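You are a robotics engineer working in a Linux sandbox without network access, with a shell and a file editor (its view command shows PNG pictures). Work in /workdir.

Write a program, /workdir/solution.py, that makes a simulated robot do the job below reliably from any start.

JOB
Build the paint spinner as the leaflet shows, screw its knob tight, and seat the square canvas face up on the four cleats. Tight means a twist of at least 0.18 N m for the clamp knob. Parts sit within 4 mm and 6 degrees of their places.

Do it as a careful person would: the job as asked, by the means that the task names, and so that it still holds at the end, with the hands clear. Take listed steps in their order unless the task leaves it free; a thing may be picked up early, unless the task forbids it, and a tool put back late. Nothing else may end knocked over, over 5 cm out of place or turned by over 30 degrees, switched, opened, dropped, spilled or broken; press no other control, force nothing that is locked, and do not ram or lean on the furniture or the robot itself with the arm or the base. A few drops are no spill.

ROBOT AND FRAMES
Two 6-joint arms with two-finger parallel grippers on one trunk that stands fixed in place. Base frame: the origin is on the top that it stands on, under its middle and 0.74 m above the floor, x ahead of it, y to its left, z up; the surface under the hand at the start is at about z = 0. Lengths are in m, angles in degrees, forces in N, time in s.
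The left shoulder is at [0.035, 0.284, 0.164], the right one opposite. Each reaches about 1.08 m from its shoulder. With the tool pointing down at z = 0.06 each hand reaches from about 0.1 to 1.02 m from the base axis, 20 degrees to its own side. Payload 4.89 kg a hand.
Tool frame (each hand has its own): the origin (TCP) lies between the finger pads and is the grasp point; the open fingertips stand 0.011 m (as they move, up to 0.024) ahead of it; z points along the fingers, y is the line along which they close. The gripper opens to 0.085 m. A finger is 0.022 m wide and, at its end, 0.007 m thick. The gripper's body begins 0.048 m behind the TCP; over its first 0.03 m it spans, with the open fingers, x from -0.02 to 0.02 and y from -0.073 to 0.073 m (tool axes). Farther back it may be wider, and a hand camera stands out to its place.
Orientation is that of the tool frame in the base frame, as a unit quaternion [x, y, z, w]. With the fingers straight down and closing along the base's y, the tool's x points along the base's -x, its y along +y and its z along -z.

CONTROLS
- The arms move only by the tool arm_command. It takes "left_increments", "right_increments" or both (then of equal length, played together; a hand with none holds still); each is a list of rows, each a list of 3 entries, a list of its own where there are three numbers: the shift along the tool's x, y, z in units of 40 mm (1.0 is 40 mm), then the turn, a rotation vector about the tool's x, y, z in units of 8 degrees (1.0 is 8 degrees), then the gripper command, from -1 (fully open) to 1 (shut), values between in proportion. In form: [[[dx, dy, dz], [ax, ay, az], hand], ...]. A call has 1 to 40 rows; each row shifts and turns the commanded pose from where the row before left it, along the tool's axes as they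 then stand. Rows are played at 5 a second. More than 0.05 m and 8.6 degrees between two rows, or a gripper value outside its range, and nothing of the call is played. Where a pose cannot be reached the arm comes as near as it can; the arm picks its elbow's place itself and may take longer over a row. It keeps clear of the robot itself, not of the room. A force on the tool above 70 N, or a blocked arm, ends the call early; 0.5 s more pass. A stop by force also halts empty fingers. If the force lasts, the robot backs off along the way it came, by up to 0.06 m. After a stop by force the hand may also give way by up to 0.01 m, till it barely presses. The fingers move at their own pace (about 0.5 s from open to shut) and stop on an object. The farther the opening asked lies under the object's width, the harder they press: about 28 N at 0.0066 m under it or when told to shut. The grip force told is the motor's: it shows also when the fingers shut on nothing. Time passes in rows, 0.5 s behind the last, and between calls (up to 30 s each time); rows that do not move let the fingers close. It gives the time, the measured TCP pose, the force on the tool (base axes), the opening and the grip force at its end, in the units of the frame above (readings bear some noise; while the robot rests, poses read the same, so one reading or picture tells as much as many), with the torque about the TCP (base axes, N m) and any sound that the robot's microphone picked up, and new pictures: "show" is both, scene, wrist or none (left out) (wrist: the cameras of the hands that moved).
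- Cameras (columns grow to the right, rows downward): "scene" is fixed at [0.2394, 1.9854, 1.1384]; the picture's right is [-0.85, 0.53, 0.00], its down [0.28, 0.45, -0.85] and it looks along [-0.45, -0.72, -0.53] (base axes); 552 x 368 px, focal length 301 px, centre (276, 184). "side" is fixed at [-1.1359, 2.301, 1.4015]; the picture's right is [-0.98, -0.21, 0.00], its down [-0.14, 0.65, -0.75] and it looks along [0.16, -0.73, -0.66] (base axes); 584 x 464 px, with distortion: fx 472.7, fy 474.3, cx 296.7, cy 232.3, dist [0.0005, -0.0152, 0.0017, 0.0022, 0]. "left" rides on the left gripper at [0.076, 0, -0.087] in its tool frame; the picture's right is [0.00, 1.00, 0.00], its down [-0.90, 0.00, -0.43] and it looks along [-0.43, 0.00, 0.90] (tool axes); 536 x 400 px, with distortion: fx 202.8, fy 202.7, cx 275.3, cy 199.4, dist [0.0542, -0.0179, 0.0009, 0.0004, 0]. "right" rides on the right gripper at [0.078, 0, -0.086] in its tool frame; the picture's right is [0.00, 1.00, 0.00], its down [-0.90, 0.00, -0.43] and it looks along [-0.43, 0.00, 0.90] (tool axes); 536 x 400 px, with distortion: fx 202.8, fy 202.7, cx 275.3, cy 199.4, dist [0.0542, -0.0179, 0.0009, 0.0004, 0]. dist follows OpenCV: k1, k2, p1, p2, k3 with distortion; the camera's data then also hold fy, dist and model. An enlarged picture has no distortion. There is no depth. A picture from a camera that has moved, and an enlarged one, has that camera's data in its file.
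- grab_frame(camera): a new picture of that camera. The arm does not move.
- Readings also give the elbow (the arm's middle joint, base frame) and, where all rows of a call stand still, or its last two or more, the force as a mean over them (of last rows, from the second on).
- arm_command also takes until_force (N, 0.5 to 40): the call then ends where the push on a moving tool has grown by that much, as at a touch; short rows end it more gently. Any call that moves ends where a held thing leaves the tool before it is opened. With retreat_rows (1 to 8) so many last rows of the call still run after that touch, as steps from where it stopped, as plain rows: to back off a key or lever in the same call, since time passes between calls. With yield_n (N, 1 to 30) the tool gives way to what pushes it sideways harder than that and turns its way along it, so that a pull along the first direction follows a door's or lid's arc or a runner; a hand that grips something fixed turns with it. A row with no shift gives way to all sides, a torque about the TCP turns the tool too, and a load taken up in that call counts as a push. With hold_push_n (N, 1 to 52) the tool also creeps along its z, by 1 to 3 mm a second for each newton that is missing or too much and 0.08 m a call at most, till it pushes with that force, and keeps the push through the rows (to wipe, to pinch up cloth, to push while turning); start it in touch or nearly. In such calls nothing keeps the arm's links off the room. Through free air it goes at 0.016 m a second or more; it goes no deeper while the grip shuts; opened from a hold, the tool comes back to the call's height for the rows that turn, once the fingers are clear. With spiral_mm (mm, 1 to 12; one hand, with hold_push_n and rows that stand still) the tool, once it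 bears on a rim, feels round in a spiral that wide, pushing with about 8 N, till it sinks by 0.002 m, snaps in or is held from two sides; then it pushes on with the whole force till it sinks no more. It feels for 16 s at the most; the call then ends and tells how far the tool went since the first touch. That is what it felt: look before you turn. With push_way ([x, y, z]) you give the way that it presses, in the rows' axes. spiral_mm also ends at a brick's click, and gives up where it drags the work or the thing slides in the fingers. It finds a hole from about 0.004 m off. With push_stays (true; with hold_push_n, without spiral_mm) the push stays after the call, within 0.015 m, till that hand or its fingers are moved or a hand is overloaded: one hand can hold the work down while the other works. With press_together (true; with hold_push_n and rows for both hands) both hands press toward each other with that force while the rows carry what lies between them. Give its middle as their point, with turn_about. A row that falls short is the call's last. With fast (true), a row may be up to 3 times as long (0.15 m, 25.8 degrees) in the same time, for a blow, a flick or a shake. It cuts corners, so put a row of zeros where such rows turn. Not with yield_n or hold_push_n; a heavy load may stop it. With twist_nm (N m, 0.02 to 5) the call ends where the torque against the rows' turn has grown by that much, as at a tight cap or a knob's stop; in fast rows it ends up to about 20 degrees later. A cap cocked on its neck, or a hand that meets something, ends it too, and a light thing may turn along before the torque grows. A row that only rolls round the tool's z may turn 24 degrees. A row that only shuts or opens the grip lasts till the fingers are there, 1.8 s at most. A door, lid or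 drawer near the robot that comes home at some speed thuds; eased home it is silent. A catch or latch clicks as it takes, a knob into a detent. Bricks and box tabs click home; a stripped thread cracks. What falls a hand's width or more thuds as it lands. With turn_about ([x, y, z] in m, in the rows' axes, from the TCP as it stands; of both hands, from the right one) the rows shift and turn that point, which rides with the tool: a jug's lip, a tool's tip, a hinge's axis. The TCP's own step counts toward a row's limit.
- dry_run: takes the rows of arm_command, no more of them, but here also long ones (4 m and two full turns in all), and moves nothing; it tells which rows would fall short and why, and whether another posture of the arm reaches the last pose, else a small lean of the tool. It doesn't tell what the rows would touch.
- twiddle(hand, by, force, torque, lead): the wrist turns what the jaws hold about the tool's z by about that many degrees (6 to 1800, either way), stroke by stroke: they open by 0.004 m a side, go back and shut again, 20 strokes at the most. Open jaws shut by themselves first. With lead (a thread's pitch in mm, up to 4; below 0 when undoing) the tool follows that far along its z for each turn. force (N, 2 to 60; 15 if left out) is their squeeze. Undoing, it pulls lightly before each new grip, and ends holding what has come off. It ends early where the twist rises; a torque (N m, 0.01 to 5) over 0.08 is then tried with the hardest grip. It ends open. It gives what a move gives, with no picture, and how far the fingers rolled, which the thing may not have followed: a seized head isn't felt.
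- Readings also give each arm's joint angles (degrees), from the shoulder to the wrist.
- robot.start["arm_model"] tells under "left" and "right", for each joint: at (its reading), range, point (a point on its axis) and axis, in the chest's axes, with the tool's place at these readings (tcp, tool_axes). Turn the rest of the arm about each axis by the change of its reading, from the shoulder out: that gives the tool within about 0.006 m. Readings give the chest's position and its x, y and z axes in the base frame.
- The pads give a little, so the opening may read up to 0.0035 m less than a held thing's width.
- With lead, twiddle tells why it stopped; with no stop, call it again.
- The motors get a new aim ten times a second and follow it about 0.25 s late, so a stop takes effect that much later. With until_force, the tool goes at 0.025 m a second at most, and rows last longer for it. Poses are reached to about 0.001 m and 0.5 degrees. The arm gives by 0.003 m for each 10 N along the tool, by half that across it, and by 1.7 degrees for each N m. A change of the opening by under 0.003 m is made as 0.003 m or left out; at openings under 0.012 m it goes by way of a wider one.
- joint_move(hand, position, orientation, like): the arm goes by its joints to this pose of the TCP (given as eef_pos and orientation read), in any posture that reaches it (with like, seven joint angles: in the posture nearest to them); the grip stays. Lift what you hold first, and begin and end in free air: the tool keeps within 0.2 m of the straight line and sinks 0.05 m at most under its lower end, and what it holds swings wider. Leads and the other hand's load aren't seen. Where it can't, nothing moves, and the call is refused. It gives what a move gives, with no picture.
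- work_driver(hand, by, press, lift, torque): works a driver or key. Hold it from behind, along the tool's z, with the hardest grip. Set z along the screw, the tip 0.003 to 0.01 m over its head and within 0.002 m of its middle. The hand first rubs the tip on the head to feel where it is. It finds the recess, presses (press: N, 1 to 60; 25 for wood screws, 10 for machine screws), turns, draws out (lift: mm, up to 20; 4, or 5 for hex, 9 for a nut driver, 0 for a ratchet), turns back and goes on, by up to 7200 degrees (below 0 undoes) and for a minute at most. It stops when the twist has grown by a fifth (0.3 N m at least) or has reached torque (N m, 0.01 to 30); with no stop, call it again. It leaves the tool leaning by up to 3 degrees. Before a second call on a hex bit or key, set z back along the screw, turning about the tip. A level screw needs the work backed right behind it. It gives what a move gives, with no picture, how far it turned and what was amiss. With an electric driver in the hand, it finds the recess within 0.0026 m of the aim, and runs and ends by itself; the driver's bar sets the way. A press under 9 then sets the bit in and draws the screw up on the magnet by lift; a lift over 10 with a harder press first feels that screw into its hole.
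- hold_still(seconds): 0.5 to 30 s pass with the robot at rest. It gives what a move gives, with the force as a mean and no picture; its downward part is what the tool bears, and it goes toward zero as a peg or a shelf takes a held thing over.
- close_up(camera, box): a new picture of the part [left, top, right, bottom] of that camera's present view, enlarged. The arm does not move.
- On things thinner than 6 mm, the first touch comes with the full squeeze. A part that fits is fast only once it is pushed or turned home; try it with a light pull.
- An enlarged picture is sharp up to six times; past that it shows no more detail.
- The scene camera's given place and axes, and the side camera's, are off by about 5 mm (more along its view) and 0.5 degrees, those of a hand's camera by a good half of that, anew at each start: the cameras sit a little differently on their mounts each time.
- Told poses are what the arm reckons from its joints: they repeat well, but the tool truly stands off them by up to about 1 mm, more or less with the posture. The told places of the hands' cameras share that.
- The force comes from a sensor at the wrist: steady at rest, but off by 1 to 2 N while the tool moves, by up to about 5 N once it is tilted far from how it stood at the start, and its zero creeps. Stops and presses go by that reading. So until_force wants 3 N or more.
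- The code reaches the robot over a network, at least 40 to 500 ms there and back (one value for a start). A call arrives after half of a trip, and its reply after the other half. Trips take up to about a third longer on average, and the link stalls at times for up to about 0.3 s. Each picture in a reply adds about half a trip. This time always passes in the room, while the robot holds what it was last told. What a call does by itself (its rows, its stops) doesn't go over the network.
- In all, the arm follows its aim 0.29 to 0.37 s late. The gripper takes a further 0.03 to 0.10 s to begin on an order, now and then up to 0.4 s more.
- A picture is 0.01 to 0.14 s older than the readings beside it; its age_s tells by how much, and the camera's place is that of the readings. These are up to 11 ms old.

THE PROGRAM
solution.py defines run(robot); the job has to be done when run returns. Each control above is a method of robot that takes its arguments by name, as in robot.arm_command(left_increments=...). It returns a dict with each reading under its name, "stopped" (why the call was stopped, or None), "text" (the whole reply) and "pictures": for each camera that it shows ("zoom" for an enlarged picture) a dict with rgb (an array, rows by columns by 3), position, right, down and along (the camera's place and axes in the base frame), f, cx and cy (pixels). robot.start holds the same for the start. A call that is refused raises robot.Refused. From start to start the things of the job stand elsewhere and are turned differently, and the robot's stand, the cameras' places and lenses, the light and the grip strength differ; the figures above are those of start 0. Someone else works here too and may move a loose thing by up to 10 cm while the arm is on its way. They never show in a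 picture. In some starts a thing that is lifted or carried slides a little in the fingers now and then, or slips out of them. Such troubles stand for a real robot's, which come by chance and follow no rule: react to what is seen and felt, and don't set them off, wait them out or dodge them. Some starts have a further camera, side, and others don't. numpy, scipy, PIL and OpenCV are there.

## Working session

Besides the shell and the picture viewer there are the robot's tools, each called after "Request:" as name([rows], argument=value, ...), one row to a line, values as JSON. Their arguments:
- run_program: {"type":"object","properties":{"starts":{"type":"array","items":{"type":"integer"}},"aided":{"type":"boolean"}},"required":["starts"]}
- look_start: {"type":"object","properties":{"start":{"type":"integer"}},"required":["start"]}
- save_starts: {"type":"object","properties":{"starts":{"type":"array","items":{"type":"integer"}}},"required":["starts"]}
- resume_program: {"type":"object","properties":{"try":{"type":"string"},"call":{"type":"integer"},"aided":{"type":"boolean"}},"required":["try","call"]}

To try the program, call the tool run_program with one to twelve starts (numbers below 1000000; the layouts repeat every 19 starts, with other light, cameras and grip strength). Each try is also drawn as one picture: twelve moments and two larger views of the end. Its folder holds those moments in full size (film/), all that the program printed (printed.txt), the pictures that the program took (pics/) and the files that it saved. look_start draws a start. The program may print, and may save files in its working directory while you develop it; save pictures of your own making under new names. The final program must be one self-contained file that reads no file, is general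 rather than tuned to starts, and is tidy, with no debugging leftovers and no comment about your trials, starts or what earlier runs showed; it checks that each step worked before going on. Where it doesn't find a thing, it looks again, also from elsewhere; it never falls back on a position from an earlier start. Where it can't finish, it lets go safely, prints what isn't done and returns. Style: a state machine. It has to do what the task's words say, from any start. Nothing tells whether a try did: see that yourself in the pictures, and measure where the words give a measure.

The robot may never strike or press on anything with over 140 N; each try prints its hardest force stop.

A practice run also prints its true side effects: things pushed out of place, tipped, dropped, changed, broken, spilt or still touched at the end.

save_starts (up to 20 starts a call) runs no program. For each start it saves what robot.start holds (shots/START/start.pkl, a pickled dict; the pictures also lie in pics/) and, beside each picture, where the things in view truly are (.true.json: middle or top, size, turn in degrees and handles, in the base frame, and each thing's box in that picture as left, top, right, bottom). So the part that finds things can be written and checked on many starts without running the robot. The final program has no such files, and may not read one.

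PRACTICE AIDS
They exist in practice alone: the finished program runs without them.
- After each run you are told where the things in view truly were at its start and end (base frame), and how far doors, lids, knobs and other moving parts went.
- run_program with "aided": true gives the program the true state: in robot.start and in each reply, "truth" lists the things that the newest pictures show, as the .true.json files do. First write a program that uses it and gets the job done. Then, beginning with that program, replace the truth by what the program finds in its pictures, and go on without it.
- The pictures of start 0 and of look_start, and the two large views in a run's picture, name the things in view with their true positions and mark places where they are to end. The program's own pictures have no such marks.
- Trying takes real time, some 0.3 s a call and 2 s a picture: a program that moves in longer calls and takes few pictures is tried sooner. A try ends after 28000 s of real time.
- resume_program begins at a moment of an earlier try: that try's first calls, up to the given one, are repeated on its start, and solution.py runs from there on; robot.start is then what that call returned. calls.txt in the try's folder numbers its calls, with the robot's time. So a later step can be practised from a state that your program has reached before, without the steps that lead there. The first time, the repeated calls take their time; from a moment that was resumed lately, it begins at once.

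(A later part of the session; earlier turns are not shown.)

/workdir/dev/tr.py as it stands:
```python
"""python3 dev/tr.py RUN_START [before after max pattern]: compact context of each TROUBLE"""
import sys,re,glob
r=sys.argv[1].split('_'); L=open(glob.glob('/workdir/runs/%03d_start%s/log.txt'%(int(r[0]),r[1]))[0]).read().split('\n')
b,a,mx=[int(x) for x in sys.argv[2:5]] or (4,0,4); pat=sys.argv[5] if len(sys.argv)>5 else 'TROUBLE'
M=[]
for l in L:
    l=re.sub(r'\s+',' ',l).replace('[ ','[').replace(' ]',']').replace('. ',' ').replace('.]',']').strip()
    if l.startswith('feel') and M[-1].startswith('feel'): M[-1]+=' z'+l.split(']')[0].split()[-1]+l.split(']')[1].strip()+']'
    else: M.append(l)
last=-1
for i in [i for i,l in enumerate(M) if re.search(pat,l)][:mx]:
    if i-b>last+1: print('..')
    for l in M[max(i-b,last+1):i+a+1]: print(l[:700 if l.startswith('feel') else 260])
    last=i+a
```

```bash
cd /workdir && cat src/i_job.py
```

```text
# ------------------------------------------------------------------------------------------- the job

class Step:
    """One step of the leaflet, with its lengths given in millimetres."""

    def __init__(self, words, shape, height, entry=0.0, fall=0.0, yaw=0.0, out=0.0):
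        self.words, self.shape = words, shape
        self.seat = upright((height * UP + out * heading(yaw)) * MM, yaw)   # in the spinner's frame
        self.entry = entry * MM     # how far above its seat the part first meets the spinner
        self.fall = fall * MM       # how far above its seat it is let go, where it must not be pressed


TIGHTENING = Step("screw the knob tight", KNOB, 82)
LEAFLET = [Step("slide the bearing onto the spindle", BEARING, 24, 32),
           Step("set the hub on the bearing", HUB, 34, 22),
           Step("lay the lower arm into the hub", LOWER_ARM, 66, 27.5),
           Step("lay the upper arm across it", UPPER_ARM, 66, 27.5, yaw=90),
           Step("put the washer on the stud", WASHER, 78, 15.5, fall=3.5),
           Step("start the knob on the stud", KNOB, 90.3, 3.2),
           TIGHTENING,
           *[Step("put in a cleat", CLEAT, 67, 11, fall=2, yaw=yaw, out=ARM_HOLES[1]) for yaw in (0, 180, 90, 270)],
           Step("seat the canvas", CANVAS, 104.6, 10.5, fall=2.5, yaw=45)]
KNOB_TORQUE = 0.3                   # N m, well over the 0.18 that count as tight
KNOB_TRAVEL = 10 * MM               # the fingers follow the knob down no farther than this
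LIGHT_TOUCH = 1.3                   # N; a cross that springs back from much more throws its cleats out
PIN_AIMS = ((0.5, 0), (1, 1), (1, -1))      # mm outward and along; a pin sticks most on its hole's inner rim
NUDGES = ((0, 0, 0), (0, 1, 0), (0, -1, 0), (1, 0, 0), (-1, 0, 0), (0, 0, 2), (0, 0, -2),    # mm, mm, degrees
          (1, 1, 0), (-1, 1, 0), (-1, -1, 0), (1, -1, 0))
MOST_TROUBLES = 12                  # at one step
MOST_FUMBLES = 3                    # in one grip, before the part is laid down and taken anew


class State(enum.Enum):
    START = enum.auto()
    CALIBRATE = enum.auto()
    SURVEY = enum.auto()
    DECIDE = enum.auto()
    PLAN = enum.auto()
    APPROACH = enum.auto()
    GRASP = enum.auto()
    SET_ASIDE = enum.auto()
    CARRY = enum.auto()
    INSERT = enum.auto()
    CHECK = enum.auto()
    TIGHTEN = enum.auto()
    AUDIT = enum.auto()
    RECOVER = enum.auto()
    FINISH = enum.auto()
    GIVE_UP = enum.auto()
    END = enum.auto()


class Job:
    """The state machine: each state is the method of its name, which gives the next state."""

    def __init__(self, robot):
        self.rig, self.scene = Rig(robot), Scene()
        self.pilot = Pilot(self.scene)
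        self.lookout = Lookout(self.rig, self.scene, self.pilot)
        self.uncalibrated = list(self.rig.arms)
        self.views = []             # wide views that have not yet been searched for the parts
        self.done = set()           # the steps of the leaflet that have been seen to be done
        self.in_doubt = False       # whether the spinner may have changed since it was last seen
        self.troubles = collections.Counter()   # for each count of steps done
        self.fumbles = 0
        self.shunned = []           # the grasps that have been tried at this step
        self.moved = set()          # the parts that have been laid down elsewhere
        self.detour = False         # whether the part must first be laid down in a freer place
        self.step = self.part = self.origin = self.arm = self.grasp_plan = self.pick = self.put = None

    def run(self):
        state = State.START
        while state is not State.END:
            try:
                state = getattr(self, state.name.lower())()
            except Trouble as trouble:
                print(f"{state.name}: {trouble}")
                state = State.RECOVER

    # What the states share

    @property
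    def to_do(self):
        return [step for step in LEAFLET if step not in self.done]

    @property
    def shape(self):
        """The shape of the part that is due."""
        return self.to_do[0].shape

    @property
    def open_steps(self):
        """The steps that this part can do; a cleat may take any free hole."""
        return [step for step in self.to_do if step.shape is self.shape and step is not TIGHTENING]

    @property
    def candidates(self):
        return [part for part in self.scene.known(*self.scene.seats) if part.shape is self.shape]

    @property
    def holding(self):
        return any(arm.load for arm in self.rig.arms)

    @property
    def rise(self):
        return {CANVAS: 0.04, CLEAT: 0.032}.get(self.part.shape, 0.07)

    @property
    def watcher(self):
        """The hand whose camera guides the part; its own would see the canvas only edge on."""
        return self.arm.other if self.part.shape is CANVAS else self.arm

    def goals(self, steps):
        """The poses in which the part may be let go."""
        return [self.scene.spinner @ step.seat @ upright(step.fall * UP, yaw)
                for step in steps for yaw in range(0, 360, step.shape.symmetry or 15)]

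    def spare_places(self, as_it_is):
        """Poses in which the part can be laid down, in its present attitude or in the one that suits it best."""
        part, axis = self.part, self.part.pose[:3, 2]
        if part.shape is CANVAS:
            return []
        rest = turn(80 * unit(np.cross(UP, axis + (1e-6, 0, 0)))) @ UP if part.shape is CLEAT else UP
        attitude = swing(axis, axis if as_it_is else rest) @ part.pose[:3, :3]
        return [shifted(place, 0.002 * UP) for place in self.scene.spare_places(part, attitude)]

    def let_go(self, opening):
        arm = self.arm
        arm.load = None
        arm.jaws(opening)
        sideways = self.part.shape is CANVAS and tilt_of(self.part.pose) < 45
        out = arm.aim @ pose(-SIDEWAYS_EXIT * sideways * UP)
        arm.glide(out, out, shifted(out, (0.04 if sideways else 0.07) * UP), step=0.015)

    def verify(self, arm, part, step):
        """Looks whether the part sits as the step asks, and if so counts the step as done."""
        if self.lookout.is_seated(arm, part, step.seat):
            self.scene.build_in(part, step.seat)
            self.done.add(step)
        return step in self.done

    # The states

    def start(self):
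        for arm in self.rig.arms:
            arm.glide(self.lookout.overhead(arm), step=0.04)
        return State.DECIDE

    def decide(self):
        if self.uncalibrated:
            return State.CALIBRATE
        if self.scene.lost:
            return State.SURVEY
        if self.holding and (self.detour or self.fumbles >= MOST_FUMBLES or self.part.shape is not self.shape):
            return State.SET_ASIDE
        if self.in_doubt:
            return State.AUDIT
        if self.holding:
            return State.CARRY
        if not self.to_do:
            return State.FINISH
        if self.to_do[0] is TIGHTENING:
            return State.TIGHTEN
        return State.PLAN if self.candidates else State.SURVEY

    def calibrate(self):
        scene = self.scene
        self.views = self.lookout.sweep(LOOKOUTS + FURTHER_LOOKOUTS * bool(self.troubles))
        scene.find_board(self.views)
        scene.find(self.views, [scene.foot, scene.canvas])
        if scene.foot.pose is None:
            raise Trouble("the foot was not found")
        self.pilot.choose_parks(self.rig.arms)
        while self.uncalibrated:
            self.lookout.calibrate(self.uncalibrated[0])
            self.uncalibrated.pop(0)
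        scene.find_board(self.views)
        return State.SURVEY

    def survey(self):
        scene, held = self.scene, [arm.load for arm in self.rig.arms]
        self.in_doubt |= scene.lost
        views, self.views = self.views or self.lookout.sweep(LOOKOUTS), []
        if not scene.take_stock(views, held):
            scene.take_stock(views + self.lookout.sweep(FURTHER_LOOKOUTS), held)
        scene.lost = False
        if not self.candidates and self.to_do[0] is not TIGHTENING:
            self.in_doubt = True
            raise Trouble(f"the {self.shape.name} was not found")
        return State.DECIDE

    def plan(self):
        scene = self.scene
        if self.shape is HUB:
            scene.place_spinner(upright(scene.spinner[:3, 3], scene.freest_yaw()))
        for way, dearest in (("direct", 6), ("direct", 11), ("aside", 20), ("direct", np.inf), ("pinch", np.inf)):
            for self.part in sorted(self.candidates, key=lambda part: tilt_of(part.pose) > 45):
                if way == "aside" and self.part in self.moved:
                    continue
                self.detour = way != "direct"
                goals = self.spare_places(as_it_is=way == "pinch") if self.detour else self.goals(self.open_steps)
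                choice = pinches(self.part) if way == "pinch" else grasps(self.part)
                plan = Planner(scene, self.part, self.shunned).transfer(choice, goals, self.rise, dearest)
                if plan:
                    self.grasp_plan, self.pick, self.put = plan
                    self.arm = self.pick.there.arm
                    self.shunned.append((self.arm, self.pick.there.tool))
                    return State.APPROACH
        self.part.pose = None
        raise Trouble(f"there is no way to take hold of the {self.part.name}")

    def approach(self):
        arm, pick = self.arm, self.pick
        arm.jaws(pick.opening)
        if not self.pilot.go(pick.hover, (pick.there, self.put.hover, self.put.there)):
            self.pilot.travel(pick.hover, pick.there)
        if not self.lookout.inspect(arm, self.part):
            raise Trouble(f"the {self.part.name} is not where it was")
        change = inverse(pick.there.tool) @ self.part.pose @ self.grasp_plan.tool
        if norm(change[:3, 3]) > 0.004 or norm(turn_vector(change[:3, :3])) > 7:
            self.shunned.pop()
            raise Trouble(f"the {self.part.name} lies otherwise than it seemed to")
        return State.GRASP

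    def grasp(self):
        arm, part, pick = self.arm, self.part, self.pick
        there = part.pose @ self.grasp_plan.tool
        hover = shifted(there, pick.hover.tool[:3, 3] - pick.there.tool[:3, 3])
        arm.settle(hover)
        if arm.move(there, step=0.004, until_force=5) and norm(arm.tool[:3, 3] - there[:3, 3]) > 0.002:
            arm.glide(hover, step=0.015)
            raise Trouble(f"the fingers met something on their way to the {part.name}")
        arm.jaws(0.0)
        if abs(arm.width + 0.001 - self.grasp_plan.width) > self.grasp_plan.leeway:
            arm.jaws(pick.opening)
            arm.glide(hover, step=0.015)
            raise Trouble(f"the fingers did not close on the {part.name} as they should")
        arm.load, arm.grip = part, inverse(arm.tool) @ part.pose
        self.origin, self.fumbles = part.pose, 0
        if arm.move(shifted(there, 0.014 * UP), hover, step=0.005, until_force=12):
            arm.move(there, step=0.005, until_force=12)
            arm.load = None
            arm.jaws(pick.opening)
            arm.glide(hover, step=0.015)
            raise Trouble(f"the {part.name} is caught on something")
        return State.DECIDE

    def set_aside(self):
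        arm, part, planner = self.arm, self.part, Planner(self.scene, self.part)
        choices = [self.spare_places(as_it_is) for as_it_is in (self.grasp_plan.leeway > 0.003, True)]
        for goals in filter(None, choices + [[shifted(self.origin, 0.002 * UP)]]):
            put = planner.put(arm, arm.grip, arm.width, goals, self.rise)
            if put and self.pilot.go(put.hover, [put.there]):
                arm.move(shifted(put.there.tool, -0.006 * UP), step=0.003, until_force=4)
                self.let_go(put.opening)
                part.pose = self.scene.resting(part.shape, part.pose[:3, :3], part.middle)
                self.moved.add(part)
                return State.RECOVER
        raise Trouble(f"there is no place to lay the {part.name} down")

    def carry(self):
        arm, planner = self.arm, Planner(self.scene, self.part)
        if self.watcher is arm:
            self.lookout.gauge(arm, arm)
        self.put = planner.put(arm, arm.grip, arm.width, self.goals(self.open_steps), self.rise)
        if not self.put:
            return State.SET_ASIDE
        if self.watcher is arm:
            self.pilot.travel(self.put.hover, self.put.there)
        elif not any(self.pilot.go_both(self.put.hover, post) for post in planner.watch_posts(self.put)[:4]):
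            raise Trouble("there is no free way to the spinner for both hands")
        return State.INSERT

    def insert(self):
        scene, arm, part = self.scene, self.arm, self.part
        self.lookout.locate(self.watcher)
        self.lookout.gauge(arm, self.watcher)
        step = self.step = min(self.open_steps, key=lambda step: norm((scene.spinner @ step.seat - part.pose)[:2, 3]))
        goal = most_like(part.shape, self.goals([step])[0], part.pose)
        if angle_between(part.pose[:3, 2], UP) > 8:
            raise Trouble(f"the {part.name} has turned in the fingers")
        if part.shape is CLEAT:
            aside = (scene.spinner @ step.seat)[:3, :2] @ PIN_AIMS[self.fumbles % len(PIN_AIMS)] * MM
            goal = shifted(self.lookout.find_hole(arm, goal), aside)
        there = goal @ inverse(arm.grip)
        arm.settle(shifted(there, (step.entry - step.fall + 0.003) * UP))
        self.in_doubt = True
        home = self.ease_in(there) if part.shape in (CLEAT, CANVAS) else self.feel_in(goal)
        if not home:
            self.in_doubt = part.shape is CANVAS
            arm.glide(shifted(arm.aim, step.entry * UP), step=0.002)
            arm.glide(shifted(there, self.rise * UP), step=0.015)
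            raise Trouble(f"the {part.name} did not go onto its seat")
        self.let_go(self.put.opening)
        return State.CHECK

    def feel_in(self, goal):
        """Lowers the held part till it bears, nudging it where it catches; tells whether it got home."""
        arm = self.arm
        for x, y, spin in NUDGES:
            there = goal @ upright((x * MM, y * MM, 0), spin) @ inverse(arm.grip)
            level = shifted(there, UP * (arm.aim[2, 3] - there[2, 3]))
            arm.move(level)
            arm.move(there, step=0.002, until_force=9, yield_n=1.5)
            if arm.tool[2, 3] - there[2, 3] < 0.0015:
                return True
        return False

    def ease_in(self, there):
        """Lowers the held part bit by bit, as the springy cross must not be loaded; tells whether it got home."""
        arm = self.arm
        pushes = [arm.feel(arm.aim)[2]] * 3
        for _ in range(round((arm.tool[2, 3] - there[2, 3]) / MM)):
            pushes.append(arm.feel(shifted(arm.aim, -MM * UP))[2])
            if pushes[-1] - np.mean(pushes[-5:-2]) > LIGHT_TOUCH:
                return False
        return True

    def check(self):
        if self.part.shape is not CANVAS:
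            self.lookout.locate(self.watcher)
        if not self.verify(self.watcher, self.part, self.step):
            raise Trouble(f"the {self.part.name} does not sit in its place")
        self.shunned = []
        self.in_doubt = len(self.to_do) == 1    # the cleats are counted over before the canvas hides them
        return State.DECIDE

    def tighten(self):
        scene = self.scene
        for worker, helper in Planner(scene, None).stations()[:6]:
            for reach in (worker, helper):
                reach.there.arm.jaws(reach.opening)
            if self.pilot.go_both(worker.hover, helper.hover):
                break
        else:
            raise Trouble("there is no room for both hands at the spinner")
        arm, before = worker.there.arm, scene.spinner
        self.lookout.locate(arm)
        change = scene.spinner @ inverse(before)
        self.in_doubt = True
        try:
            arm.other.settle(change @ helper.hover.tool)
            if arm.other.move(change @ helper.there.tool, step=0.004, until_force=4):
                raise Trouble("the hand that is to hold the cross met something")
            arm.other.jaws(0.028)
            arm.settle(change @ worker.there.tool)
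            tight = self.screw(arm)
        finally:
            for reach in (worker, helper):
                hand = reach.there.arm
                hand.jaws(reach.opening)
                hand.glide(shifted(hand.aim, reach.hover.tool[:3, 3] - reach.there.tool[:3, 3]), step=0.015)
        self.lookout.locate(arm)
        if not (tight and self.verify(arm, scene.knob, TIGHTENING)):
            raise Trouble("the knob is not screwed down tight")
        self.in_doubt = False
        return State.DECIDE

    def screw(self, arm):
        """Turns the knob down, stroke by stroke; tells whether the twist rose to the torque wanted."""
        lowest = arm.tool[2, 3] - KNOB_TRAVEL
        for _ in range(5):
            angle = float(np.clip(360 * (arm.tool[2, 3] - lowest) / (THREAD_PITCH * MM), 30, 1800))
            reply = self.rig.call("twiddle", hand=arm.name, by=angle, lead=THREAD_PITCH, torque=KNOB_TORQUE)
            arm.aim, arm.opening = arm.tool, arm.width
            if "torque asked for" in (reply["stopped"] or ""):
                return True
        return False

    def audit(self):
        """Looks the spinner over from above, for the part that is due and for the cleats."""
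        scene, shape = self.scene, self.shape
        arm = self.lookout.overlook(self.troubles[len(self.done)])
        if shape is CANVAS:
            self.count_over(arm, CANVAS)
            shape = CLEAT
        if self.to_do:
            self.lookout.locate(arm, *[Thing(shape, scene.spinner @ step.seat) for step in self.to_do if step.shape is shape])
            self.count_over(arm, shape)
        self.in_doubt = False
        return State.DECIDE

    def count_over(self, arm, shape):
        """Forgets which parts of this shape are built in, and finds it out anew."""
        scene = self.scene
        steps = [step for step in LEAFLET if step.shape is shape and step is not TIGHTENING]
        seats = [(scene.spinner @ step.seat)[:3, 3] for step in steps]
        parts = [part for part in scene.parts if part.shape is shape and part is not arm.other.load
                 and (part.pose is None or cdist([part.pose[:3, 3]], seats).min() < 0.035)]
        for part in parts:
            scene.seats.pop(part, None)
            part.pose = None
        self.done -= set(steps)
        for step in steps:
            unplaced = [part for part in parts if part.pose is None]
            if unplaced:
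                self.verify(arm, unplaced[0], step)

    def recover(self):
        self.troubles[len(self.done)] += 1
        self.fumbles += 1
        if self.troubles[len(self.done)] > MOST_TROUBLES:
            return State.GIVE_UP
        if self.holding:
            self.rig.call("hold_still", seconds=1.0)
            if self.arm.width < 0.004:
                self.arm.load = self.part.pose = None
                self.in_doubt = True
        if self.arm:
            self.pilot.make_way(self.arm.other)
        return State.DECIDE

    def finish(self):
        for arm in self.rig.arms:
            self.pilot.park(arm)
        print("The spinner is built, its knob is tight and the canvas is seated.")
        return State.END

    def give_up(self):
        with contextlib.suppress(Trouble):
            if self.holding:
                self.set_aside()
        with contextlib.suppress(Trouble):
            if self.holding:
                self.arm.move(shifted(self.arm.aim, -self.arm.aim[2, 3] * UP), step=0.005, until_force=4)
                self.let_go(self.arm.width + 0.01)
        for arm in self.rig.arms:
            with contextlib.suppress(Trouble):
                self.pilot.park(arm)
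        print("Not done:", "; ".join(step.words for step in self.to_do))
        return State.END


def run(robot):
    Job(robot).run()
```

```bash
cd /workdir && cat src/h_pilot.py && cat src/f_scene.py
```

```text
# --------------------------------------------------------------------------------- moving and looking

class Pilot:
    """Brings the arms from place to place without touching anything."""

    def __init__(self, scene):
        self.scene = scene

    def choose_parks(self, arms):
        space = Space([self.scene.room, self.scene.mast, self.scene.leaflets])
        for arm in arms:
            self.scene.parks[arm] = [park for park in (Posture(arm, q) for q in PARKS)
                                     if park.is_clear(space) and space.gap(park.hand[:, :3], park.hand[:, 3]) > 0.02]

    @staticmethod
    def follow(routes):
        """Moves along the routes in turn; tells whether there were any."""
        for route in routes or ():
            for singular, steps in itertools.groupby(zip(route, route[1:]), lambda step: min(abs(p.q[4]) for p in step) < 10):
                postures = [posture for _, posture in steps]
                if singular:
                    postures[-1].arm.swing_to(postures[-1].tool, postures[-1].q)
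                else:
                    postures[-1].arm.glide(*[posture.tool for posture in postures], step=0.045)
        return bool(routes)

    def routes(self, start, waiting, goal, then=(), make_room=True):
        """The route on which the other arm makes room and the route to the goal, or None."""
        router, other_router = Router(self.scene, goal.arm), Router(self.scene, goal.arm.other)
        parks = (park for park in [waiting] + self.scene.parks.get(goal.arm.other, []) * make_room
                 if all(router.has_room(posture, park) for posture in (goal, *then))
                 and (park is waiting or other_router.has_room(park, start)))
        for park in itertools.islice(parks, 5):
            way = router.route(start, goal, park)
            aside = way and ([park] if park is waiting else other_router.route(waiting, park, start))
            if aside:
                return [aside, way]
        return None

    def go(self, goal, then=(), make_room=True):
        """Moves an arm to a posture, with room for those in `then`; tells whether there was a way."""
        return self.follow(self.routes(Posture.of(goal.arm), Posture.of(goal.arm.other), goal, then, make_room))

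    def go_both(self, *goals):
        """Moves both arms to their postures, in whichever order there is a way."""
        for first, second in itertools.permutations(goals):
            routes = self.routes(Posture.of(first.arm), Posture.of(second.arm), first)
            more = routes and self.routes(routes[0][-1], first, second, make_room=False)
            if more:
                return self.follow(routes + more)
        return False

    def park(self, arm):
        return any(self.go(park, make_room=False) for park in self.scene.parks.get(arm, []))

    def make_way(self, arm):
        """Takes this arm well away from the other, if the two stand close."""
        other = Posture.of(arm.other)
        if other.meets(Posture.of(arm), 0.04):
            parks = sorted(self.scene.parks[arm], key=lambda park: -sphere_gap(park.spheres, other.spheres))
            any(self.go(park, make_room=False) for park in parks[:6])

    def travel(self, goal, *then):
        if not (self.go(goal, then) or self.park(goal.arm) and self.go(goal, then)):
            raise Trouble(f"there is no free way for the {goal.arm.name} arm")

    def visit(self, arm, tool):
        """Goes to a place to look from, if there is room for it."""
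        posture = Router(self.scene, arm).viewpoint(tool)
        return bool(posture) and self.go(posture)


LOOKOUTS = ((0.47, 0.33, -12), (0.34, 0.33, -30), (0.27, 0.08, -25), (0.45, 0.08, -12))     # x, y, pitch
FURTHER_LOOKOUTS = ((0.52, 0.2, 5), (0.5, 0.5, 0), (0.36, 0.52, -15), (0.25, 0.2, -15), (0.52, -0.03, 5))
SPINDLE_VIEWS = ((0, (70, 0, 200)), (-100, (50, 70, 170)), (-100, (10, 0, 120)),    # yaw, the tip in the tool frame
                 (0, (20, 0, 60)), (100, (10, 0, 120)), (100, (50, -70, 170)))


class Lookout:
    """Keeps the scene up to date with the hand cameras."""

    def __init__(self, rig, scene, pilot):
        self.arms, self.scene, self.pilot = rig.arms, scene, pilot

    @staticmethod
    def overhead(arm):
        return pose((0.42, 0.38 * arm.model.side, 0.36), tool_down())

    def sweep(self, lookouts, height=0.34):
        """Wide views of the table from these places, and from their mirror images."""
        views = []
        for arm in self.arms:
            if not arm.load:
                arm.jaws(FULL_OPENING)
            for x, y, pitch in lookouts:
                if self.pilot.visit(arm, pose((x, y * arm.model.side, height), tool_down(0, pitch))):
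                    views.append(arm.camera.look_wide())
            self.pilot.visit(arm, self.overhead(arm))
        return views

    def calibrate(self, arm):
        """Finds how the camera truly sits, by looking at the spindle's tip from several sides."""
        foot, camera, seen = self.scene.foot, arm.camera, []
        tip = apply(foot.pose, SPINDLE_TIP.middle)
        for yaw, offset in SPINDLE_VIEWS:
            rotation = tool_down(yaw - 45 * arm.model.side)
            if self.pilot.visit(arm, pose(tip - rotation @ offset * MM, rotation)):
                view = camera.look_at(tip, 0.015)
                guess = search(view, SPINDLE_TIP, search(view, FOOT, [foot.pose], 0.018), 0.004)[0]
                fit = Fit([view], SPINDLE_TIP, guess, (0.003, 0.003, 0.003, 0, 0, 0))
                if fit.share > 0.25:
                    seen.append((view, view.project(apply(fit.pose, SPINDLE_TIP.middle))))
        height = apply(self.scene.resting(FOOT, np.eye(3), foot.middle), SPINDLE_TIP.middle)[2]

        def misses(x):
            camera.correction = pose(x[3:6], turn(x[6:]))
            errors = [(view.project(x[:3]) - pixel) * view.pixel_size(x[:3]) / (0.12 * MM) for view, pixel in seen]
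            return np.r_[np.ravel(errors), x[3:6] / (3 * MM), x[6:] / 0.25, (x[2] - height) / (0.3 * MM)]

        best = least_squares(misses, np.r_[tip, np.zeros(6)], x_scale=[MM] * 6 + [0.1] * 3).x
        if np.abs(misses(best)).max() > 6 or len(seen) < 4:
            camera.correction, foot.pose = np.eye(4), None
            raise Trouble(f"the {arm.name} camera's views of the spindle disagree")
        self.scene.place_spinner(pose(best[:3] - SPINDLE_TIP.middle))

    def inspect(self, arm, part):
        """Takes a close look at a loose part; where it is not found there, a wide one."""
        scene, before = self.scene, part.pose
        view = arm.camera.look_at(part.corners, 0.012)
        value, place = scene.examine(view, part.shape, part.middle, yaw_of(before), 0.01, scene.known(part))
        if value > (0.5 if tilt_of(before) < 45 else LIKELY):
            part.pose = most_like(part.shape, place, before)
            return True
        scene.find([arm.camera.look_wide()], [part])
        return False

    @staticmethod
    def gauge(arm, watcher):
        """Measures how the held part lies between the fingers, with the camera of the watching hand."""
        part, tool, own = arm.load, arm.tool, watcher is arm
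        near = part.corners.clip(tool[:3, 3] - 0.09, tool[:3, 3] + 0.09) if own else part.corners
        screens = [fingers_at(tool, arm.width), Thing(WRIST, tool)] * (not own)
        pads = tool @ pose((0, 0, 0.015))
        slid = [pads @ pose(slide * MM * UP, turn((0, angle, 0))) @ inverse(pads) @ part.pose
                for slide in (0, 7, 14, 21) for angle in range(-32, 33, 4)]
        best = view = None
        for margin, reach, guesses in ((0.006, 0, [part.pose]), (0, 0.008, [part.pose]), (0.025, 0.02, slid)):
            view = watcher.camera.look_at(near, margin + 0.009 * (not own)) if margin else view
            for guess in search(view, part.shape, guesses, reach, screens, keep=3, level=not own) if reach else guesses:
                fit = Fit([view], part.shape, guess, (0.002, 0.001, 0.002, 1, 3, 1), screens, axes=tool[:3, :3])
                best = fit if best is None or fit.share > best.share + 0.05 else best
            if reach and best.share > 0.55:
                break
        if best.share < 0.35:
            raise Trouble(f"the {part.name} does not lie in the fingers as it should")
        part.pose, arm.grip = best.pose, inverse(tool) @ best.pose

    def peek(self, arm, group, radius):
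        """A view of the spinner's middle, from a little aside if the hand or its load would hide the group."""
        def shown(tool):
            eye = apply(tool, arm.camera.mount[:3, 3])
            outline = group.outline(apply(inverse(spinner), eye))[0]
            outline = apply(spinner, outline[np.hypot(*outline.T[:2]) < radius + MM])
            screens = fingers_at(tool, arm.width), Thing(arm.load.shape, tool @ arm.grip)
            return 1 - np.any([screen.hides(outline, eye) for screen in screens], axis=0).mean()

        spinner, here = self.scene.spinner, arm.aim
        ring = apply(spinner, [radius * heading(azimuth) + (group.middle[2] + z) * UP
                               for azimuth in range(0, 360, 45) for z in (-0.005, 0.025)])
        if arm.load and shown(here) < 0.33:
            asides = [shifted(here, 0.07 * heading(azimuth)) for azimuth in range(0, 360, 45)]
            if any(self.pilot.visit(arm, aside) for aside in sorted(asides, key=shown)[:3:-1]):
                view = arm.camera.look_at(ring, 0.003)
                arm.glide(here)
                return view
        return arm.camera.look_at(ring, 0.003)

    def locate(self, arm, *screens):
        """Measures where the spinner stands and how it is turned; it is trouble if it has moved far."""
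        scene = self.scene
        parts = [part for part in scene.seats if part not in (scene.foot, scene.bearing)] or list(scene.seats)
        group = Group([Thing(part.shape, scene.seats[part]) for part in parts])
        view = self.peek(arm, group, 0.08 if scene.lower in parts or screens else 0.03)
        screens = scene.known(*parts) + list(screens)

        def fit_within(reach, yaws):
            guesses = [scene.spinner @ upright((0, 0, 0), yaw) for yaw in (yaws if scene.hub in parts else [0])]
            guess = search(view, group, guesses, reach, screens)[0]
            return Fit([view], group, guess, (0.003, 0.003, 0, 0, 0, 3 * (scene.hub in parts)), screens)

        near = far = fit_within(0.006, range(-6, 7, 2))
        if near.share < 0.45:
            far = fit_within(0.03, range(0, 360, 3))
        scene.lost = max(near.share, far.share) < 0.3
        if scene.lost:
            raise Trouble("the spinner is not where it was")
        if far.share > near.share + 0.1:
            scene.place_spinner(far.pose)
            raise Trouble("the spinner has moved or turned")
        scene.place_spinner(near.pose)

    def overlook(self, skip):
        """Brings an empty hand to where it overlooks the spinner, passing over the best few places."""
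        for posture, sight in Planner(self.scene, None).overlooks[skip::3]:
            if not posture.arm.load and self.pilot.go(posture):
                if sphere_gap(sight, Posture.of(posture.arm.other).spheres) > 0 or self.pilot.park(posture.arm.other):
                    return posture.arm
        raise Trouble("no hand finds a place from which to overlook the spinner")

    def find_hole(self, arm, goal):
        """The goal of a cleat, moved to just where its hole shows."""
        place = upright(np.r_[goal[:2, 3], self.scene.lower.pose[2, 3]])
        view = arm.camera.look_at(apply(place, HOLE.middle), 0.012)
        fit = Fit([view], HOLE, search(view, HOLE, [place], 0.004, [arm.load])[0], (0.002, 0.002, 0, 0, 0, 0), [arm.load])
        return shifted(goal, fit.pose[:3, 3] - place[:3, 3]) if fit.share > 0.4 else goal

    def is_seated(self, arm, part, seat):
        """Whether the part shows down on its seat; its pose becomes the one at which it shows, or None."""
        shape, screens = part.shape, self.scene.known(part)
        guess = place = self.scene.spinner @ seat
        view = arm.camera.look_at(apply(place, shape.corners.clip(-0.08, 0.08)), 0.012)
        play = 0.002 if shape is CANVAS else 0.0005
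        if shape is CANVAS:
            guess = search(view, shape, [place @ upright((0, 0, 0), yaw) for yaw in range(-45, 45)], 0.006, screens)[0]
        fits = [Fit([view], shape, shifted(guess, rise * MM * UP), (play, play, 0.002, 1, 1, 2), screens)
                for rise in (0, *range(-9 if shape is KNOB else 3, 30, 3))]
        fit = max(fits, key=lambda fit: fit.share + 0.08 * (fit is fits[0]))
        part.pose = fit.pose if fit.share > 0.45 else None
        miss = apply(fit.pose, shape.middle) - apply(place, shape.middle)
        return fit.share > 0.45 and norm(miss[:2]) < 0.005 and miss[2] < 0.0045 and tilt_of(fit.pose) < 5


# ------------------------------------------------------------------------------------ finding things

RINGS, ARMS = (BEARING, WASHER, KNOB), (LOWER_ARM, UPPER_ARM)
LIKELY = 0.38                       # the least merit of a sighting


def level_grid(xs, ys, cell, z):
    x, y = np.meshgrid(np.arange(*xs, cell), np.arange(*ys, cell))
    return np.dstack([x, y, np.full_like(x, z)])


def ring_hints(view):
    """Places where a disc of about the size of the bearing, washer and knob has a hole."""
    cell, height = 1.25 * MM, 0.018
    rows, columns = view.rgb.shape[:2]
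    seen = view.on_level([(0, 0), (columns, 0), (0, rows), (columns, rows)], height)
    low, high = np.maximum(seen.min(0), view.eye - 0.4), np.minimum(seen.max(0), view.eye + 0.4)
    grid = level_grid((low[0], high[0]), (low[1], high[1]), cell, height)
    level = cv2.remap(view.rgb, np.float32(view.project(grid)), None, cv2.INTER_LINEAR, borderMode=cv2.BORDER_REPLICATE)
    runs = edge_directions(*contrast(level, 1.0))
    u, v = np.meshgrid(*[np.arange(-18, 19)] * 2)
    score = 1.0
    for radius, spread in ((16.3, 1.8), (5.5, 2.2)):
        band = np.exp(-((np.hypot(u, v) * cell / MM - radius) / spread) ** 2)
        kernel = band / band.sum() * np.exp(2j * np.arctan2(v, u))
        match = cv2.filter2D(runs[..., 0], -1, kernel.real) + cv2.filter2D(runs[..., 1], -1, kernel.imag)
        score = score * np.maximum(match, 0) ** (2 / 3 if radius > 10 else 1 / 3)
    peaks = (score == cv2.dilate(score, np.ones((21, 21)))) & (score > 0.2)
    return [(place, 0.0) for place in grid[peaks][np.argsort(-score[peaks])[:6]]]


def blob_hints(view, shape, mask):
    """Places and headings of the patches of a mask that are big enough to be this shape."""
    count, labels, stats, _ = cv2.connectedComponentsWithStats(cv2.morphologyEx(mask, cv2.MORPH_OPEN, np.ones((3, 3))))
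    hints = []
    for label in np.flatnonzero(stats[1:, cv2.CC_STAT_AREA] > 60) + 1:
        places = view.on_level(np.argwhere(labels == label)[:, ::-1], 0.03 if shape.height > 0.03 else 0.018)
        area = len(places) * view.pixel_size(places.mean(0)) ** 2
        if 0.2 < area / min(4 * shape.radius * shape.height, 2.5 * shape.radius ** 2):
            middle, sides, angle = cv2.minAreaRect(np.float32(places[:, :2]))
            hints.append((np.r_[middle, places[0, 2]], angle + 90 * (sides[0] < sides[1])))
    return hints


def bright_strips(view):
    """A mask of what is white, narrow, and brighter than what lies beside it."""
    blue = cv2.GaussianBlur(np.float32(view.rgb[..., 2]), (0, 0), 1)
    size = int(0.045 / view.pixel_size(view.on_level(view.centre, 0)))
    strips = (blue > 1.17 * cv2.morphologyEx(blue, cv2.MORPH_OPEN, np.ones((size, size)))) & (view.hsv[..., 2] > 0.6)
    return strips * view.mask("white")


def ways_to_lie(shape, yaw, uneven):
    """Lists of the orientations in which a part can rest, the likeliest list first."""
    def around(tilt, spins=(0,), step=10):
        return [turn((0, 0, a)) @ turn((0, tilt, 0)) @ turn((0, 0, b)) for a in range(0, 360, step) for b in spins]

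    def along(*rolls):
        return [turn((0, 0, yaw + d)) @ turn((roll, 0, 0)) for roll in rolls for d in np.arange(-3, 3.1, 0.75)]

    standing = [turn((0, 0, a)) for a in np.arange(0, shape.symmetry or 1, 7.5)]
    if shape is CLEAT:
        return [standing + around(80)] + [around(62) + around(98)] * uneven
    if shape is HUB:
        return [standing, around(60, (0, 30, 60)), around(90, (0, 30, 60)) + around(140, (0, 45))]
    if shape in ARMS:
        return [along(0), along(-90, 90)]
    if shape is CANVAS:
        return [along(90)]
    return [standing] + [around(16, step=45) + around(27, step=30)] * (uneven and shape is not FOOT)


class Scene:
    """What is known of the things on the table."""

    def __init__(self):
        self.board, self.leaflets, self.room = (Thing(shape) for shape in (BOARD, LEAFLETS, ROOM))
        self.mast = Thing(MAST, np.eye(4))
        self.parts = [Thing(shape) for shape in (FOOT, BEARING, HUB, LOWER_ARM, UPPER_ARM, WASHER, KNOB,
                                                 CLEAT, CLEAT, CLEAT, CLEAT, CANVAS)]
        self.foot, self.bearing, self.hub, self.lower, self.upper, self.washer, self.knob = self.parts[:7]
        self.cleats, self.canvas = self.parts[7:11], self.parts[11]
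        self.spinner = None         # under the middle of the foot, with x along the lower arm
        self.lost = False           # whether the spinner has to be looked for anew
        self.parks = {}             # for each arm, the postures in which it can wait
        self.seats = {self.foot: np.eye(4)}     # the parts that are built in, with their poses in the spinner

    def find_board(self, views):
        grid = level_grid((0.0, 0.8), (-0.8, 0.8), 2.5 * MM, BOARD_SIZE[2])
        wood = np.uint8(sum(sample(view.mask("wood"), view.project(grid)) for view in views) > 0)
        wood = cv2.morphologyEx(cv2.morphologyEx(wood, cv2.MORPH_CLOSE, np.ones((3, 3))), cv2.MORPH_OPEN, np.ones((9, 9)))
        best = (0, None)
        for yaw in np.arange(-20, 20.1, 1.0):
            outline = apply(upright((0, 0, 0), yaw), BOARD.solids[0].corners)[:, :2] / (2.5 * MM) + 200
            kernel = cv2.fillConvexPoly(np.zeros((401, 401), np.float32), cv2.convexHull(np.int32(outline.round())), 1)
            cover = cv2.filter2D(np.float32(wood), -1, kernel / kernel.sum(), borderType=cv2.BORDER_CONSTANT)
            if cover.max() > best[0]:
                best = cover.max(), upright(grid[cover > cover.max() - 0.002].mean(0) * (1, 1, 0), yaw)
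        if best[0] < 0.6:
            raise Trouble("the board was not found")
        fit = Fit(views, BOARD, best[1], (0.02, 0.02, 0, 0, 0, 3), reach=12 * MM)
        self.board.pose = self.leaflets.pose = fit.pose
        self.room.pose = upright(fit.pose[:3, 3])

    def off_board(self, points):
        """How far each point lies outside the board's outline; it is negative inside."""
        return (np.abs(apply(inverse(self.board.pose), points)[..., :2]) - BOARD_SIZE[:2] / 2).max(-1)

    def off_foot(self, points):
        """How far each point lies outside the foot's rim; it is negative inside."""
        middle = (np.inf, 0) if self.foot.pose is None else self.foot.pose[:2, 3]
        return np.linalg.norm(points[..., :2] - middle, axis=-1) - 0.0675

    def resting(self, shape, rotation, middle):
        """The pose of a part with its middle over this point, let down onto the table, the board or the foot."""
        place = pose(middle - rotation @ shape.middle, rotation)
        corners = apply(place, shape.corners)
        ground = BOARD_SIZE[2] * (self.off_board(corners) < 0)
        if shape is not FOOT:
            ground += np.interp(self.off_foot(corners), (-0.0375, 0), (0.019, 0.007), right=0)
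        if shape is WASHER and norm((apply(self.board.pose, WASHER_STAND) - middle)[:2]) < 0.012:
            ground = WASHER_STAND[2]
        return shifted(place, UP * (ground - corners[:, 2]).max())

    def open_to_view(self, view, point, screens):
        """Whether the point lies over the table, well within the view, and behind nothing."""
        return (view.inside(view.project(point), 12) and self.room.distance([point - 0.06 * UP])[0] < 0
                and not any(screen.hides([point], view.eye, -2 * MM)[0] for screen in screens)
                and not self.leaflets.hides([view.on_level(view.project(point), 0.0)], view.eye)[0])

    def examine(self, view, shape, place, yaw, reach, screens=()):
        """How well the shape, resting near this place, explains the view, and its pose there."""
        best, doubt = (0.0, None), 0.55 if shape in ARMS else 0.92
        uneven = bool(abs(self.off_board(place)) < 0.022 or self.off_foot(place) < 0.02)
        for rank, rotations in enumerate(ways_to_lie(shape, yaw, uneven)):
            if best[0] > (0.9 if shape in RINGS else 0.62):
                break
            guesses = []
            for rotation in rotations:
                height = apply(self.resting(shape, rotation, place), shape.middle)[2]
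                guesses.append(self.resting(shape, rotation, view.on_level(view.project(place), height)))
            for guess in search(view, shape, guesses, reach, screens, keep=3):
                loose = 1.0 if tilt_of(guess) > 1 and shape is not CANVAS else 0.1
                fit = Fit([view], shape, guess, (0.003, 0.003, 0.002 * loose, 4 * loose, 4 * loose, 6), screens)
                best = max(best, (doubt ** rank * merit(view, shape, fit, screens), fit.pose), key=lambda pair: pair[0])
        return best

    def sightings(self, view, shape):
        """The merits and poses of whatever looks like this shape in a wide view."""
        if shape in RINGS:
            hints = view.rings
        else:
            hints = blob_hints(view, shape, bright_strips(view) if shape is LOWER_ARM else view.mask(shape.colour))
        screens = [part for part in self.known() if part is self.canvas or part in self.seats]
        reach = 0.006 if shape in RINGS else 0.6 * shape.radius
        found = [self.examine(view, shape, place, yaw, reach, screens) for place, yaw in hints
                 if self.open_to_view(view, place, screens)]
        return [sighting for sighting in found if sighting[0] > LIKELY]

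    def find_canvas(self, views):
        guess = self.board.pose @ RACK
        best = (LIKELY, None)
        for view in views:
            if view.inside(view.project(apply(guess, CANVAS.middle))):
                fit = Fit([view], CANVAS, search(view, CANVAS, [guess], 0.04)[0], (0.003, 0.003, 0.001, 1, 2, 2))
                best = max(best, (merit(view, CANVAS, fit), fit.pose), key=lambda pair: pair[0])
        self.canvas.pose = best[1]

    def find(self, views, wanted):
        """Gives the wanted parts the poses at which the views show them best, or None."""
        for part in wanted:
            part.pose = None
        if self.canvas in wanted:
            self.find_canvas(views)
        ranked = []
        for shape in {part.shape for part in wanted} - {CANVAS}:
            found = [(value, Thing(shape, place)) for view in views for value, place in self.sightings(view, shape)]
            for value, thing in found:
                agreeing = [v for v, other in found if other is not thing and norm(other.middle - thing.middle) < 0.012]
                ranked.append((value + 0.5 * max(agreeing + [0.7 * value]), thing))
        for value, thing in sorted(ranked, key=lambda pair: -pair[0]):
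            taken = any(part.distance([thing.middle])[0] < 0.004 for part in self.known() + [Thing(BUSHES, self.board.pose)])
            waiting = [part for part in wanted if part.shape is thing.shape and part.pose is None]
            if waiting and not taken and (thing.shape not in RINGS or value > 0.9):
                waiting[0].pose = thing.pose

    def take_stock(self, views, held):
        """Looks for the spinner, if it is lost, and for all loose parts; tells whether all were found."""
        if self.lost:
            for part in self.seats:
                part.pose = None
            self.find(views, [self.foot])
            self.lost = self.foot.pose is None
            if not self.lost:
                self.spinner = upright(self.foot.pose[:3, 3], yaw_of(self.spinner))
            self.place_spinner(self.spinner)
        self.find(views, [part for part in self.parts if part not in self.seats and part not in held])
        return len(self.known()) == len(self.parts) and not self.lost

    def spare_places(self, part, attitude):
        """Poses in which the part, in this attitude, can be laid down in the freest place on the board."""
        spots = apply(self.board.pose, level_grid((-0.09, 0.06), (-0.3, 0.31), 0.02, 0.03).reshape(-1, 3))
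        pegs = [apply(self.board.pose, solid.corners) for solid in BOARD.solids[1:]]
        others = np.vstack(pegs + [apply(thing.pose, thing.shape.skin) for thing in self.known(part)])[:, :2]
        room = np.minimum(cdist(spots[:, :2], others).min(1), 0.12)
        spot = spots[np.argmax(room - 0.1 * np.hypot(spots[:, 0] - 0.33, spots[:, 1]))]
        places = [self.resting(part.shape, turn((0, 0, yaw)) @ attitude, spot) for yaw in range(0, 360, 20)]
        return [place for place in places if cdist(apply(place, part.shape.skin)[:, :2], others).min() > 0.01]

    def known(self, *but):
        return [part for part in self.parts if part.pose is not None and part not in but]

    def obstacles(self, *but):
        fixtures = (self.room, self.mast, self.board, self.leaflets)
        return [thing for thing in fixtures if thing.pose is not None] + self.known(*but)

    def freest_yaw(self):
        """How to turn the cross so that it hangs least over the parts that are still to be fetched."""
        def crowding(yaw, parts):
            ends = np.array([self.spinner[:3, 3] + r * heading(yaw) for r in (-0.12, -0.08, 0.08, 0.12)])
            return sum(np.exp(-cdist(ends[:, :2], apply(part.pose, part.shape.skin)[:, :2]).min() / 0.025) for part in parts)

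        earlier = (self.hub, self.lower, *self.seats)
        return min(range(0, 180, 5), key=lambda yaw: abs(wrap(yaw - 45, 90)) / 2000 + crowding(yaw, self.known(*earlier))
                   + crowding(yaw + 90, self.known(self.upper, *earlier)))

    def build_in(self, part, seat):
        self.seats[part], part.pose = seat, self.spinner @ seat

    def place_spinner(self, place):
        self.spinner = place
        for part, seat in self.seats.items():
            part.pose = place @ seat
```

```bash
cd /workdir && cat runs/040_start10/printed.txt | head -50; python3 dev/tr.py 40_10 25 12 1 "canvas did not go"
```

```text
APPROACH: the cleat lies otherwise than it seemed to
INSERT: the canvas did not go onto its seat
PLAN: there is no way to take hold of the cleat
APPROACH: the cleat is not where it was
APPROACH: the cleat is not where it was
PLAN: there is no way to take hold of the cleat
APPROACH: the cleat is not where it was
PLAN: there is no way to take hold of the cleat
APPROACH: the cleat is not where it was
PLAN: there is no way to take hold of the cleat
PLAN: there is no way to take hold of the cleat
APPROACH: the cleat is not where it was
APPROACH: the cleat is not where it was
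APPROACH: the cleat is not where it was
Not done: put in a cleat; put in a cleat; put in a cleat; put in a cleat; seat the canvas
..
locate v85 sh 0.70 hub [418.8 -16.9 72.7] t0 y43 | err [2.8 -2.9 -0.3] t0 y43.0
gauge v86 sh 0.70 cleat [369 -63.8 133.9] t1 y-47 | err [2 -2.8 -0.1] t2 y16.0 d [-2.3 0.6 1.6] r [0.4 1 -0.5] w 26.4
hole v87 sh 0.86 [367.3 -63.9 78] moved [-1.3 0.3] out [-0.73 -0.69]
feel [356.7 -52.4 134.9] [0.37 1.19 0.08] z134[0.48 1.24 -0.15] z132.9[0.35 1.33 -0.11] z131.8[0.31 1.21 -0.16] z131.1[0.15 1.33 -0.05] z129.8[0.27 1.53 0.28] z128.9[0.37 1.28 -0.24] z127.9[0.24 1.04 -0.53] z126.8[0.1 1.32 -0.44] z125.8[0.18 1.26 -0.06] z124.9[0.25 1.4 0.08] z123.8[0.17 1.39 -0.09]
CHECK cleat #329 t724 cpu35
locate v88 sh 0.66 hub [418.8 -17 72.7] t0 y44 | err [2.8 -3 -0.3] t0 y43.0
is_seated v89 sh 0.81 True cleat [368.1 -65.3 99.8] t0 y-136 | err [3.1 -3.3 -0.2] t0 y16.0
AUDIT canvas #331 t724 cpu36
locate v90 sh 0.62 hub [416.7 -15.6 72.7] t0 y43 | err [0.7 -1.6 -0.3] t0 y43.0
is_seated v91 sh 0.79 True cleat [467.4 32 99.6] t1 y43 | err [0.4 -1 -0.4] t0 y150.0
is_seated v92 sh 0.84 True cleat [366.5 -63.4 98.7] t1 y-137 | err [1.5 -1.4 -1.3] t0 y16.0
is_seated v93 sh 0.82 True cleat [368.7 33.6 98.7] t0 y133 | err [1.7 -1.4 -1.3] t0 y-114.0
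is_seated v94 sh 0.77 True cleat [465.5 -64.8 100.1] t1 y-47 | err [0.5 -0.8 0.1] t0 y-3.0
PLAN canvas #337 t728 cpu36
plan right cost 1.3+9.0 lean 15/90 w 17 [16 -2 120 114 104 107] [-6 25 120 56 20 90]
APPROACH canvas #337 t728 cpu37
inspect v95 sh 0.90 True canvas [439.9 -236.4 84.3] t90 y-90 | err [-0.1 -1.4 -0.7] t90 y-90.0
GRASP canvas #340 t736 cpu37
#343 arm_com right {'until_force': 5} [0.4398, -0.2317, 0.1647] F [-0.7, -0.7, 1.1] w 0.0344
#345 arm_com right {'until_force': 12} [0.4404, -0.2323, 0.2132] F [-0.4, -0.9, -0.2] w 0.0167
CARRY canvas #345 t746 cpu37
INSERT canvas #347 t755 cpu38
locate v96 sh 0.73 hub [417 -15.5 72.7] t0 y43 | err [1 -1.5 -0.3] t0 y43.0
gauge v97 sh 0.55 canvas [417.2 -16.8 165.4] t0 y178 | err [-1.8 -0.8 0.4] t0 y178.0 d [-1 -0.3 -1.1] r [0.1 0.4 -0.3] w 16.7
feel [419.6 -94.9 135.8] [0.04 -0.41 1.94] z134.4[-0.11 -0.29 1.9] z134.4[-0.14 -0.26 1.89] z133.2[-0.05 -0.68 1.68] z131.9[0.1 -0.7 1.96] z130.9[-0.15 -0.41 3.16]
TROUBLE insert the canvas did not go onto its seat
RECOVER canvas #358 t770 cpu38
#359 hold_st right {'seconds': 1.0} [0.4198, -0.0945, 0.1641] F [0.5, -0.3, 1.5] w 0.0167
AUDIT canvas #359 t772 cpu38
locate v98 sh 0.76 hub [416.5 -15.5 72.7] t0 y43 | err [0.5 -1.5 -0.3] t0 y43.0
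is_seated v99 sh 0.00 False cleat None
is_seated v100 sh 0.00 False cleat None
is_seated v101 sh 0.00 False cleat None
is_seated v102 sh 0.00 False cleat None
SET_ASIDE cleat #365 t774 cpu39
#367 arm_com right {'until_force': 4} [0.4397, -0.2313, 0.1692] F [-0.4, -1.2, 1.6] w 0.0167 TOUCH
RECOVER cleat #369 t790 cpu39
SURVEY cleat #369 t790 cpu39
```

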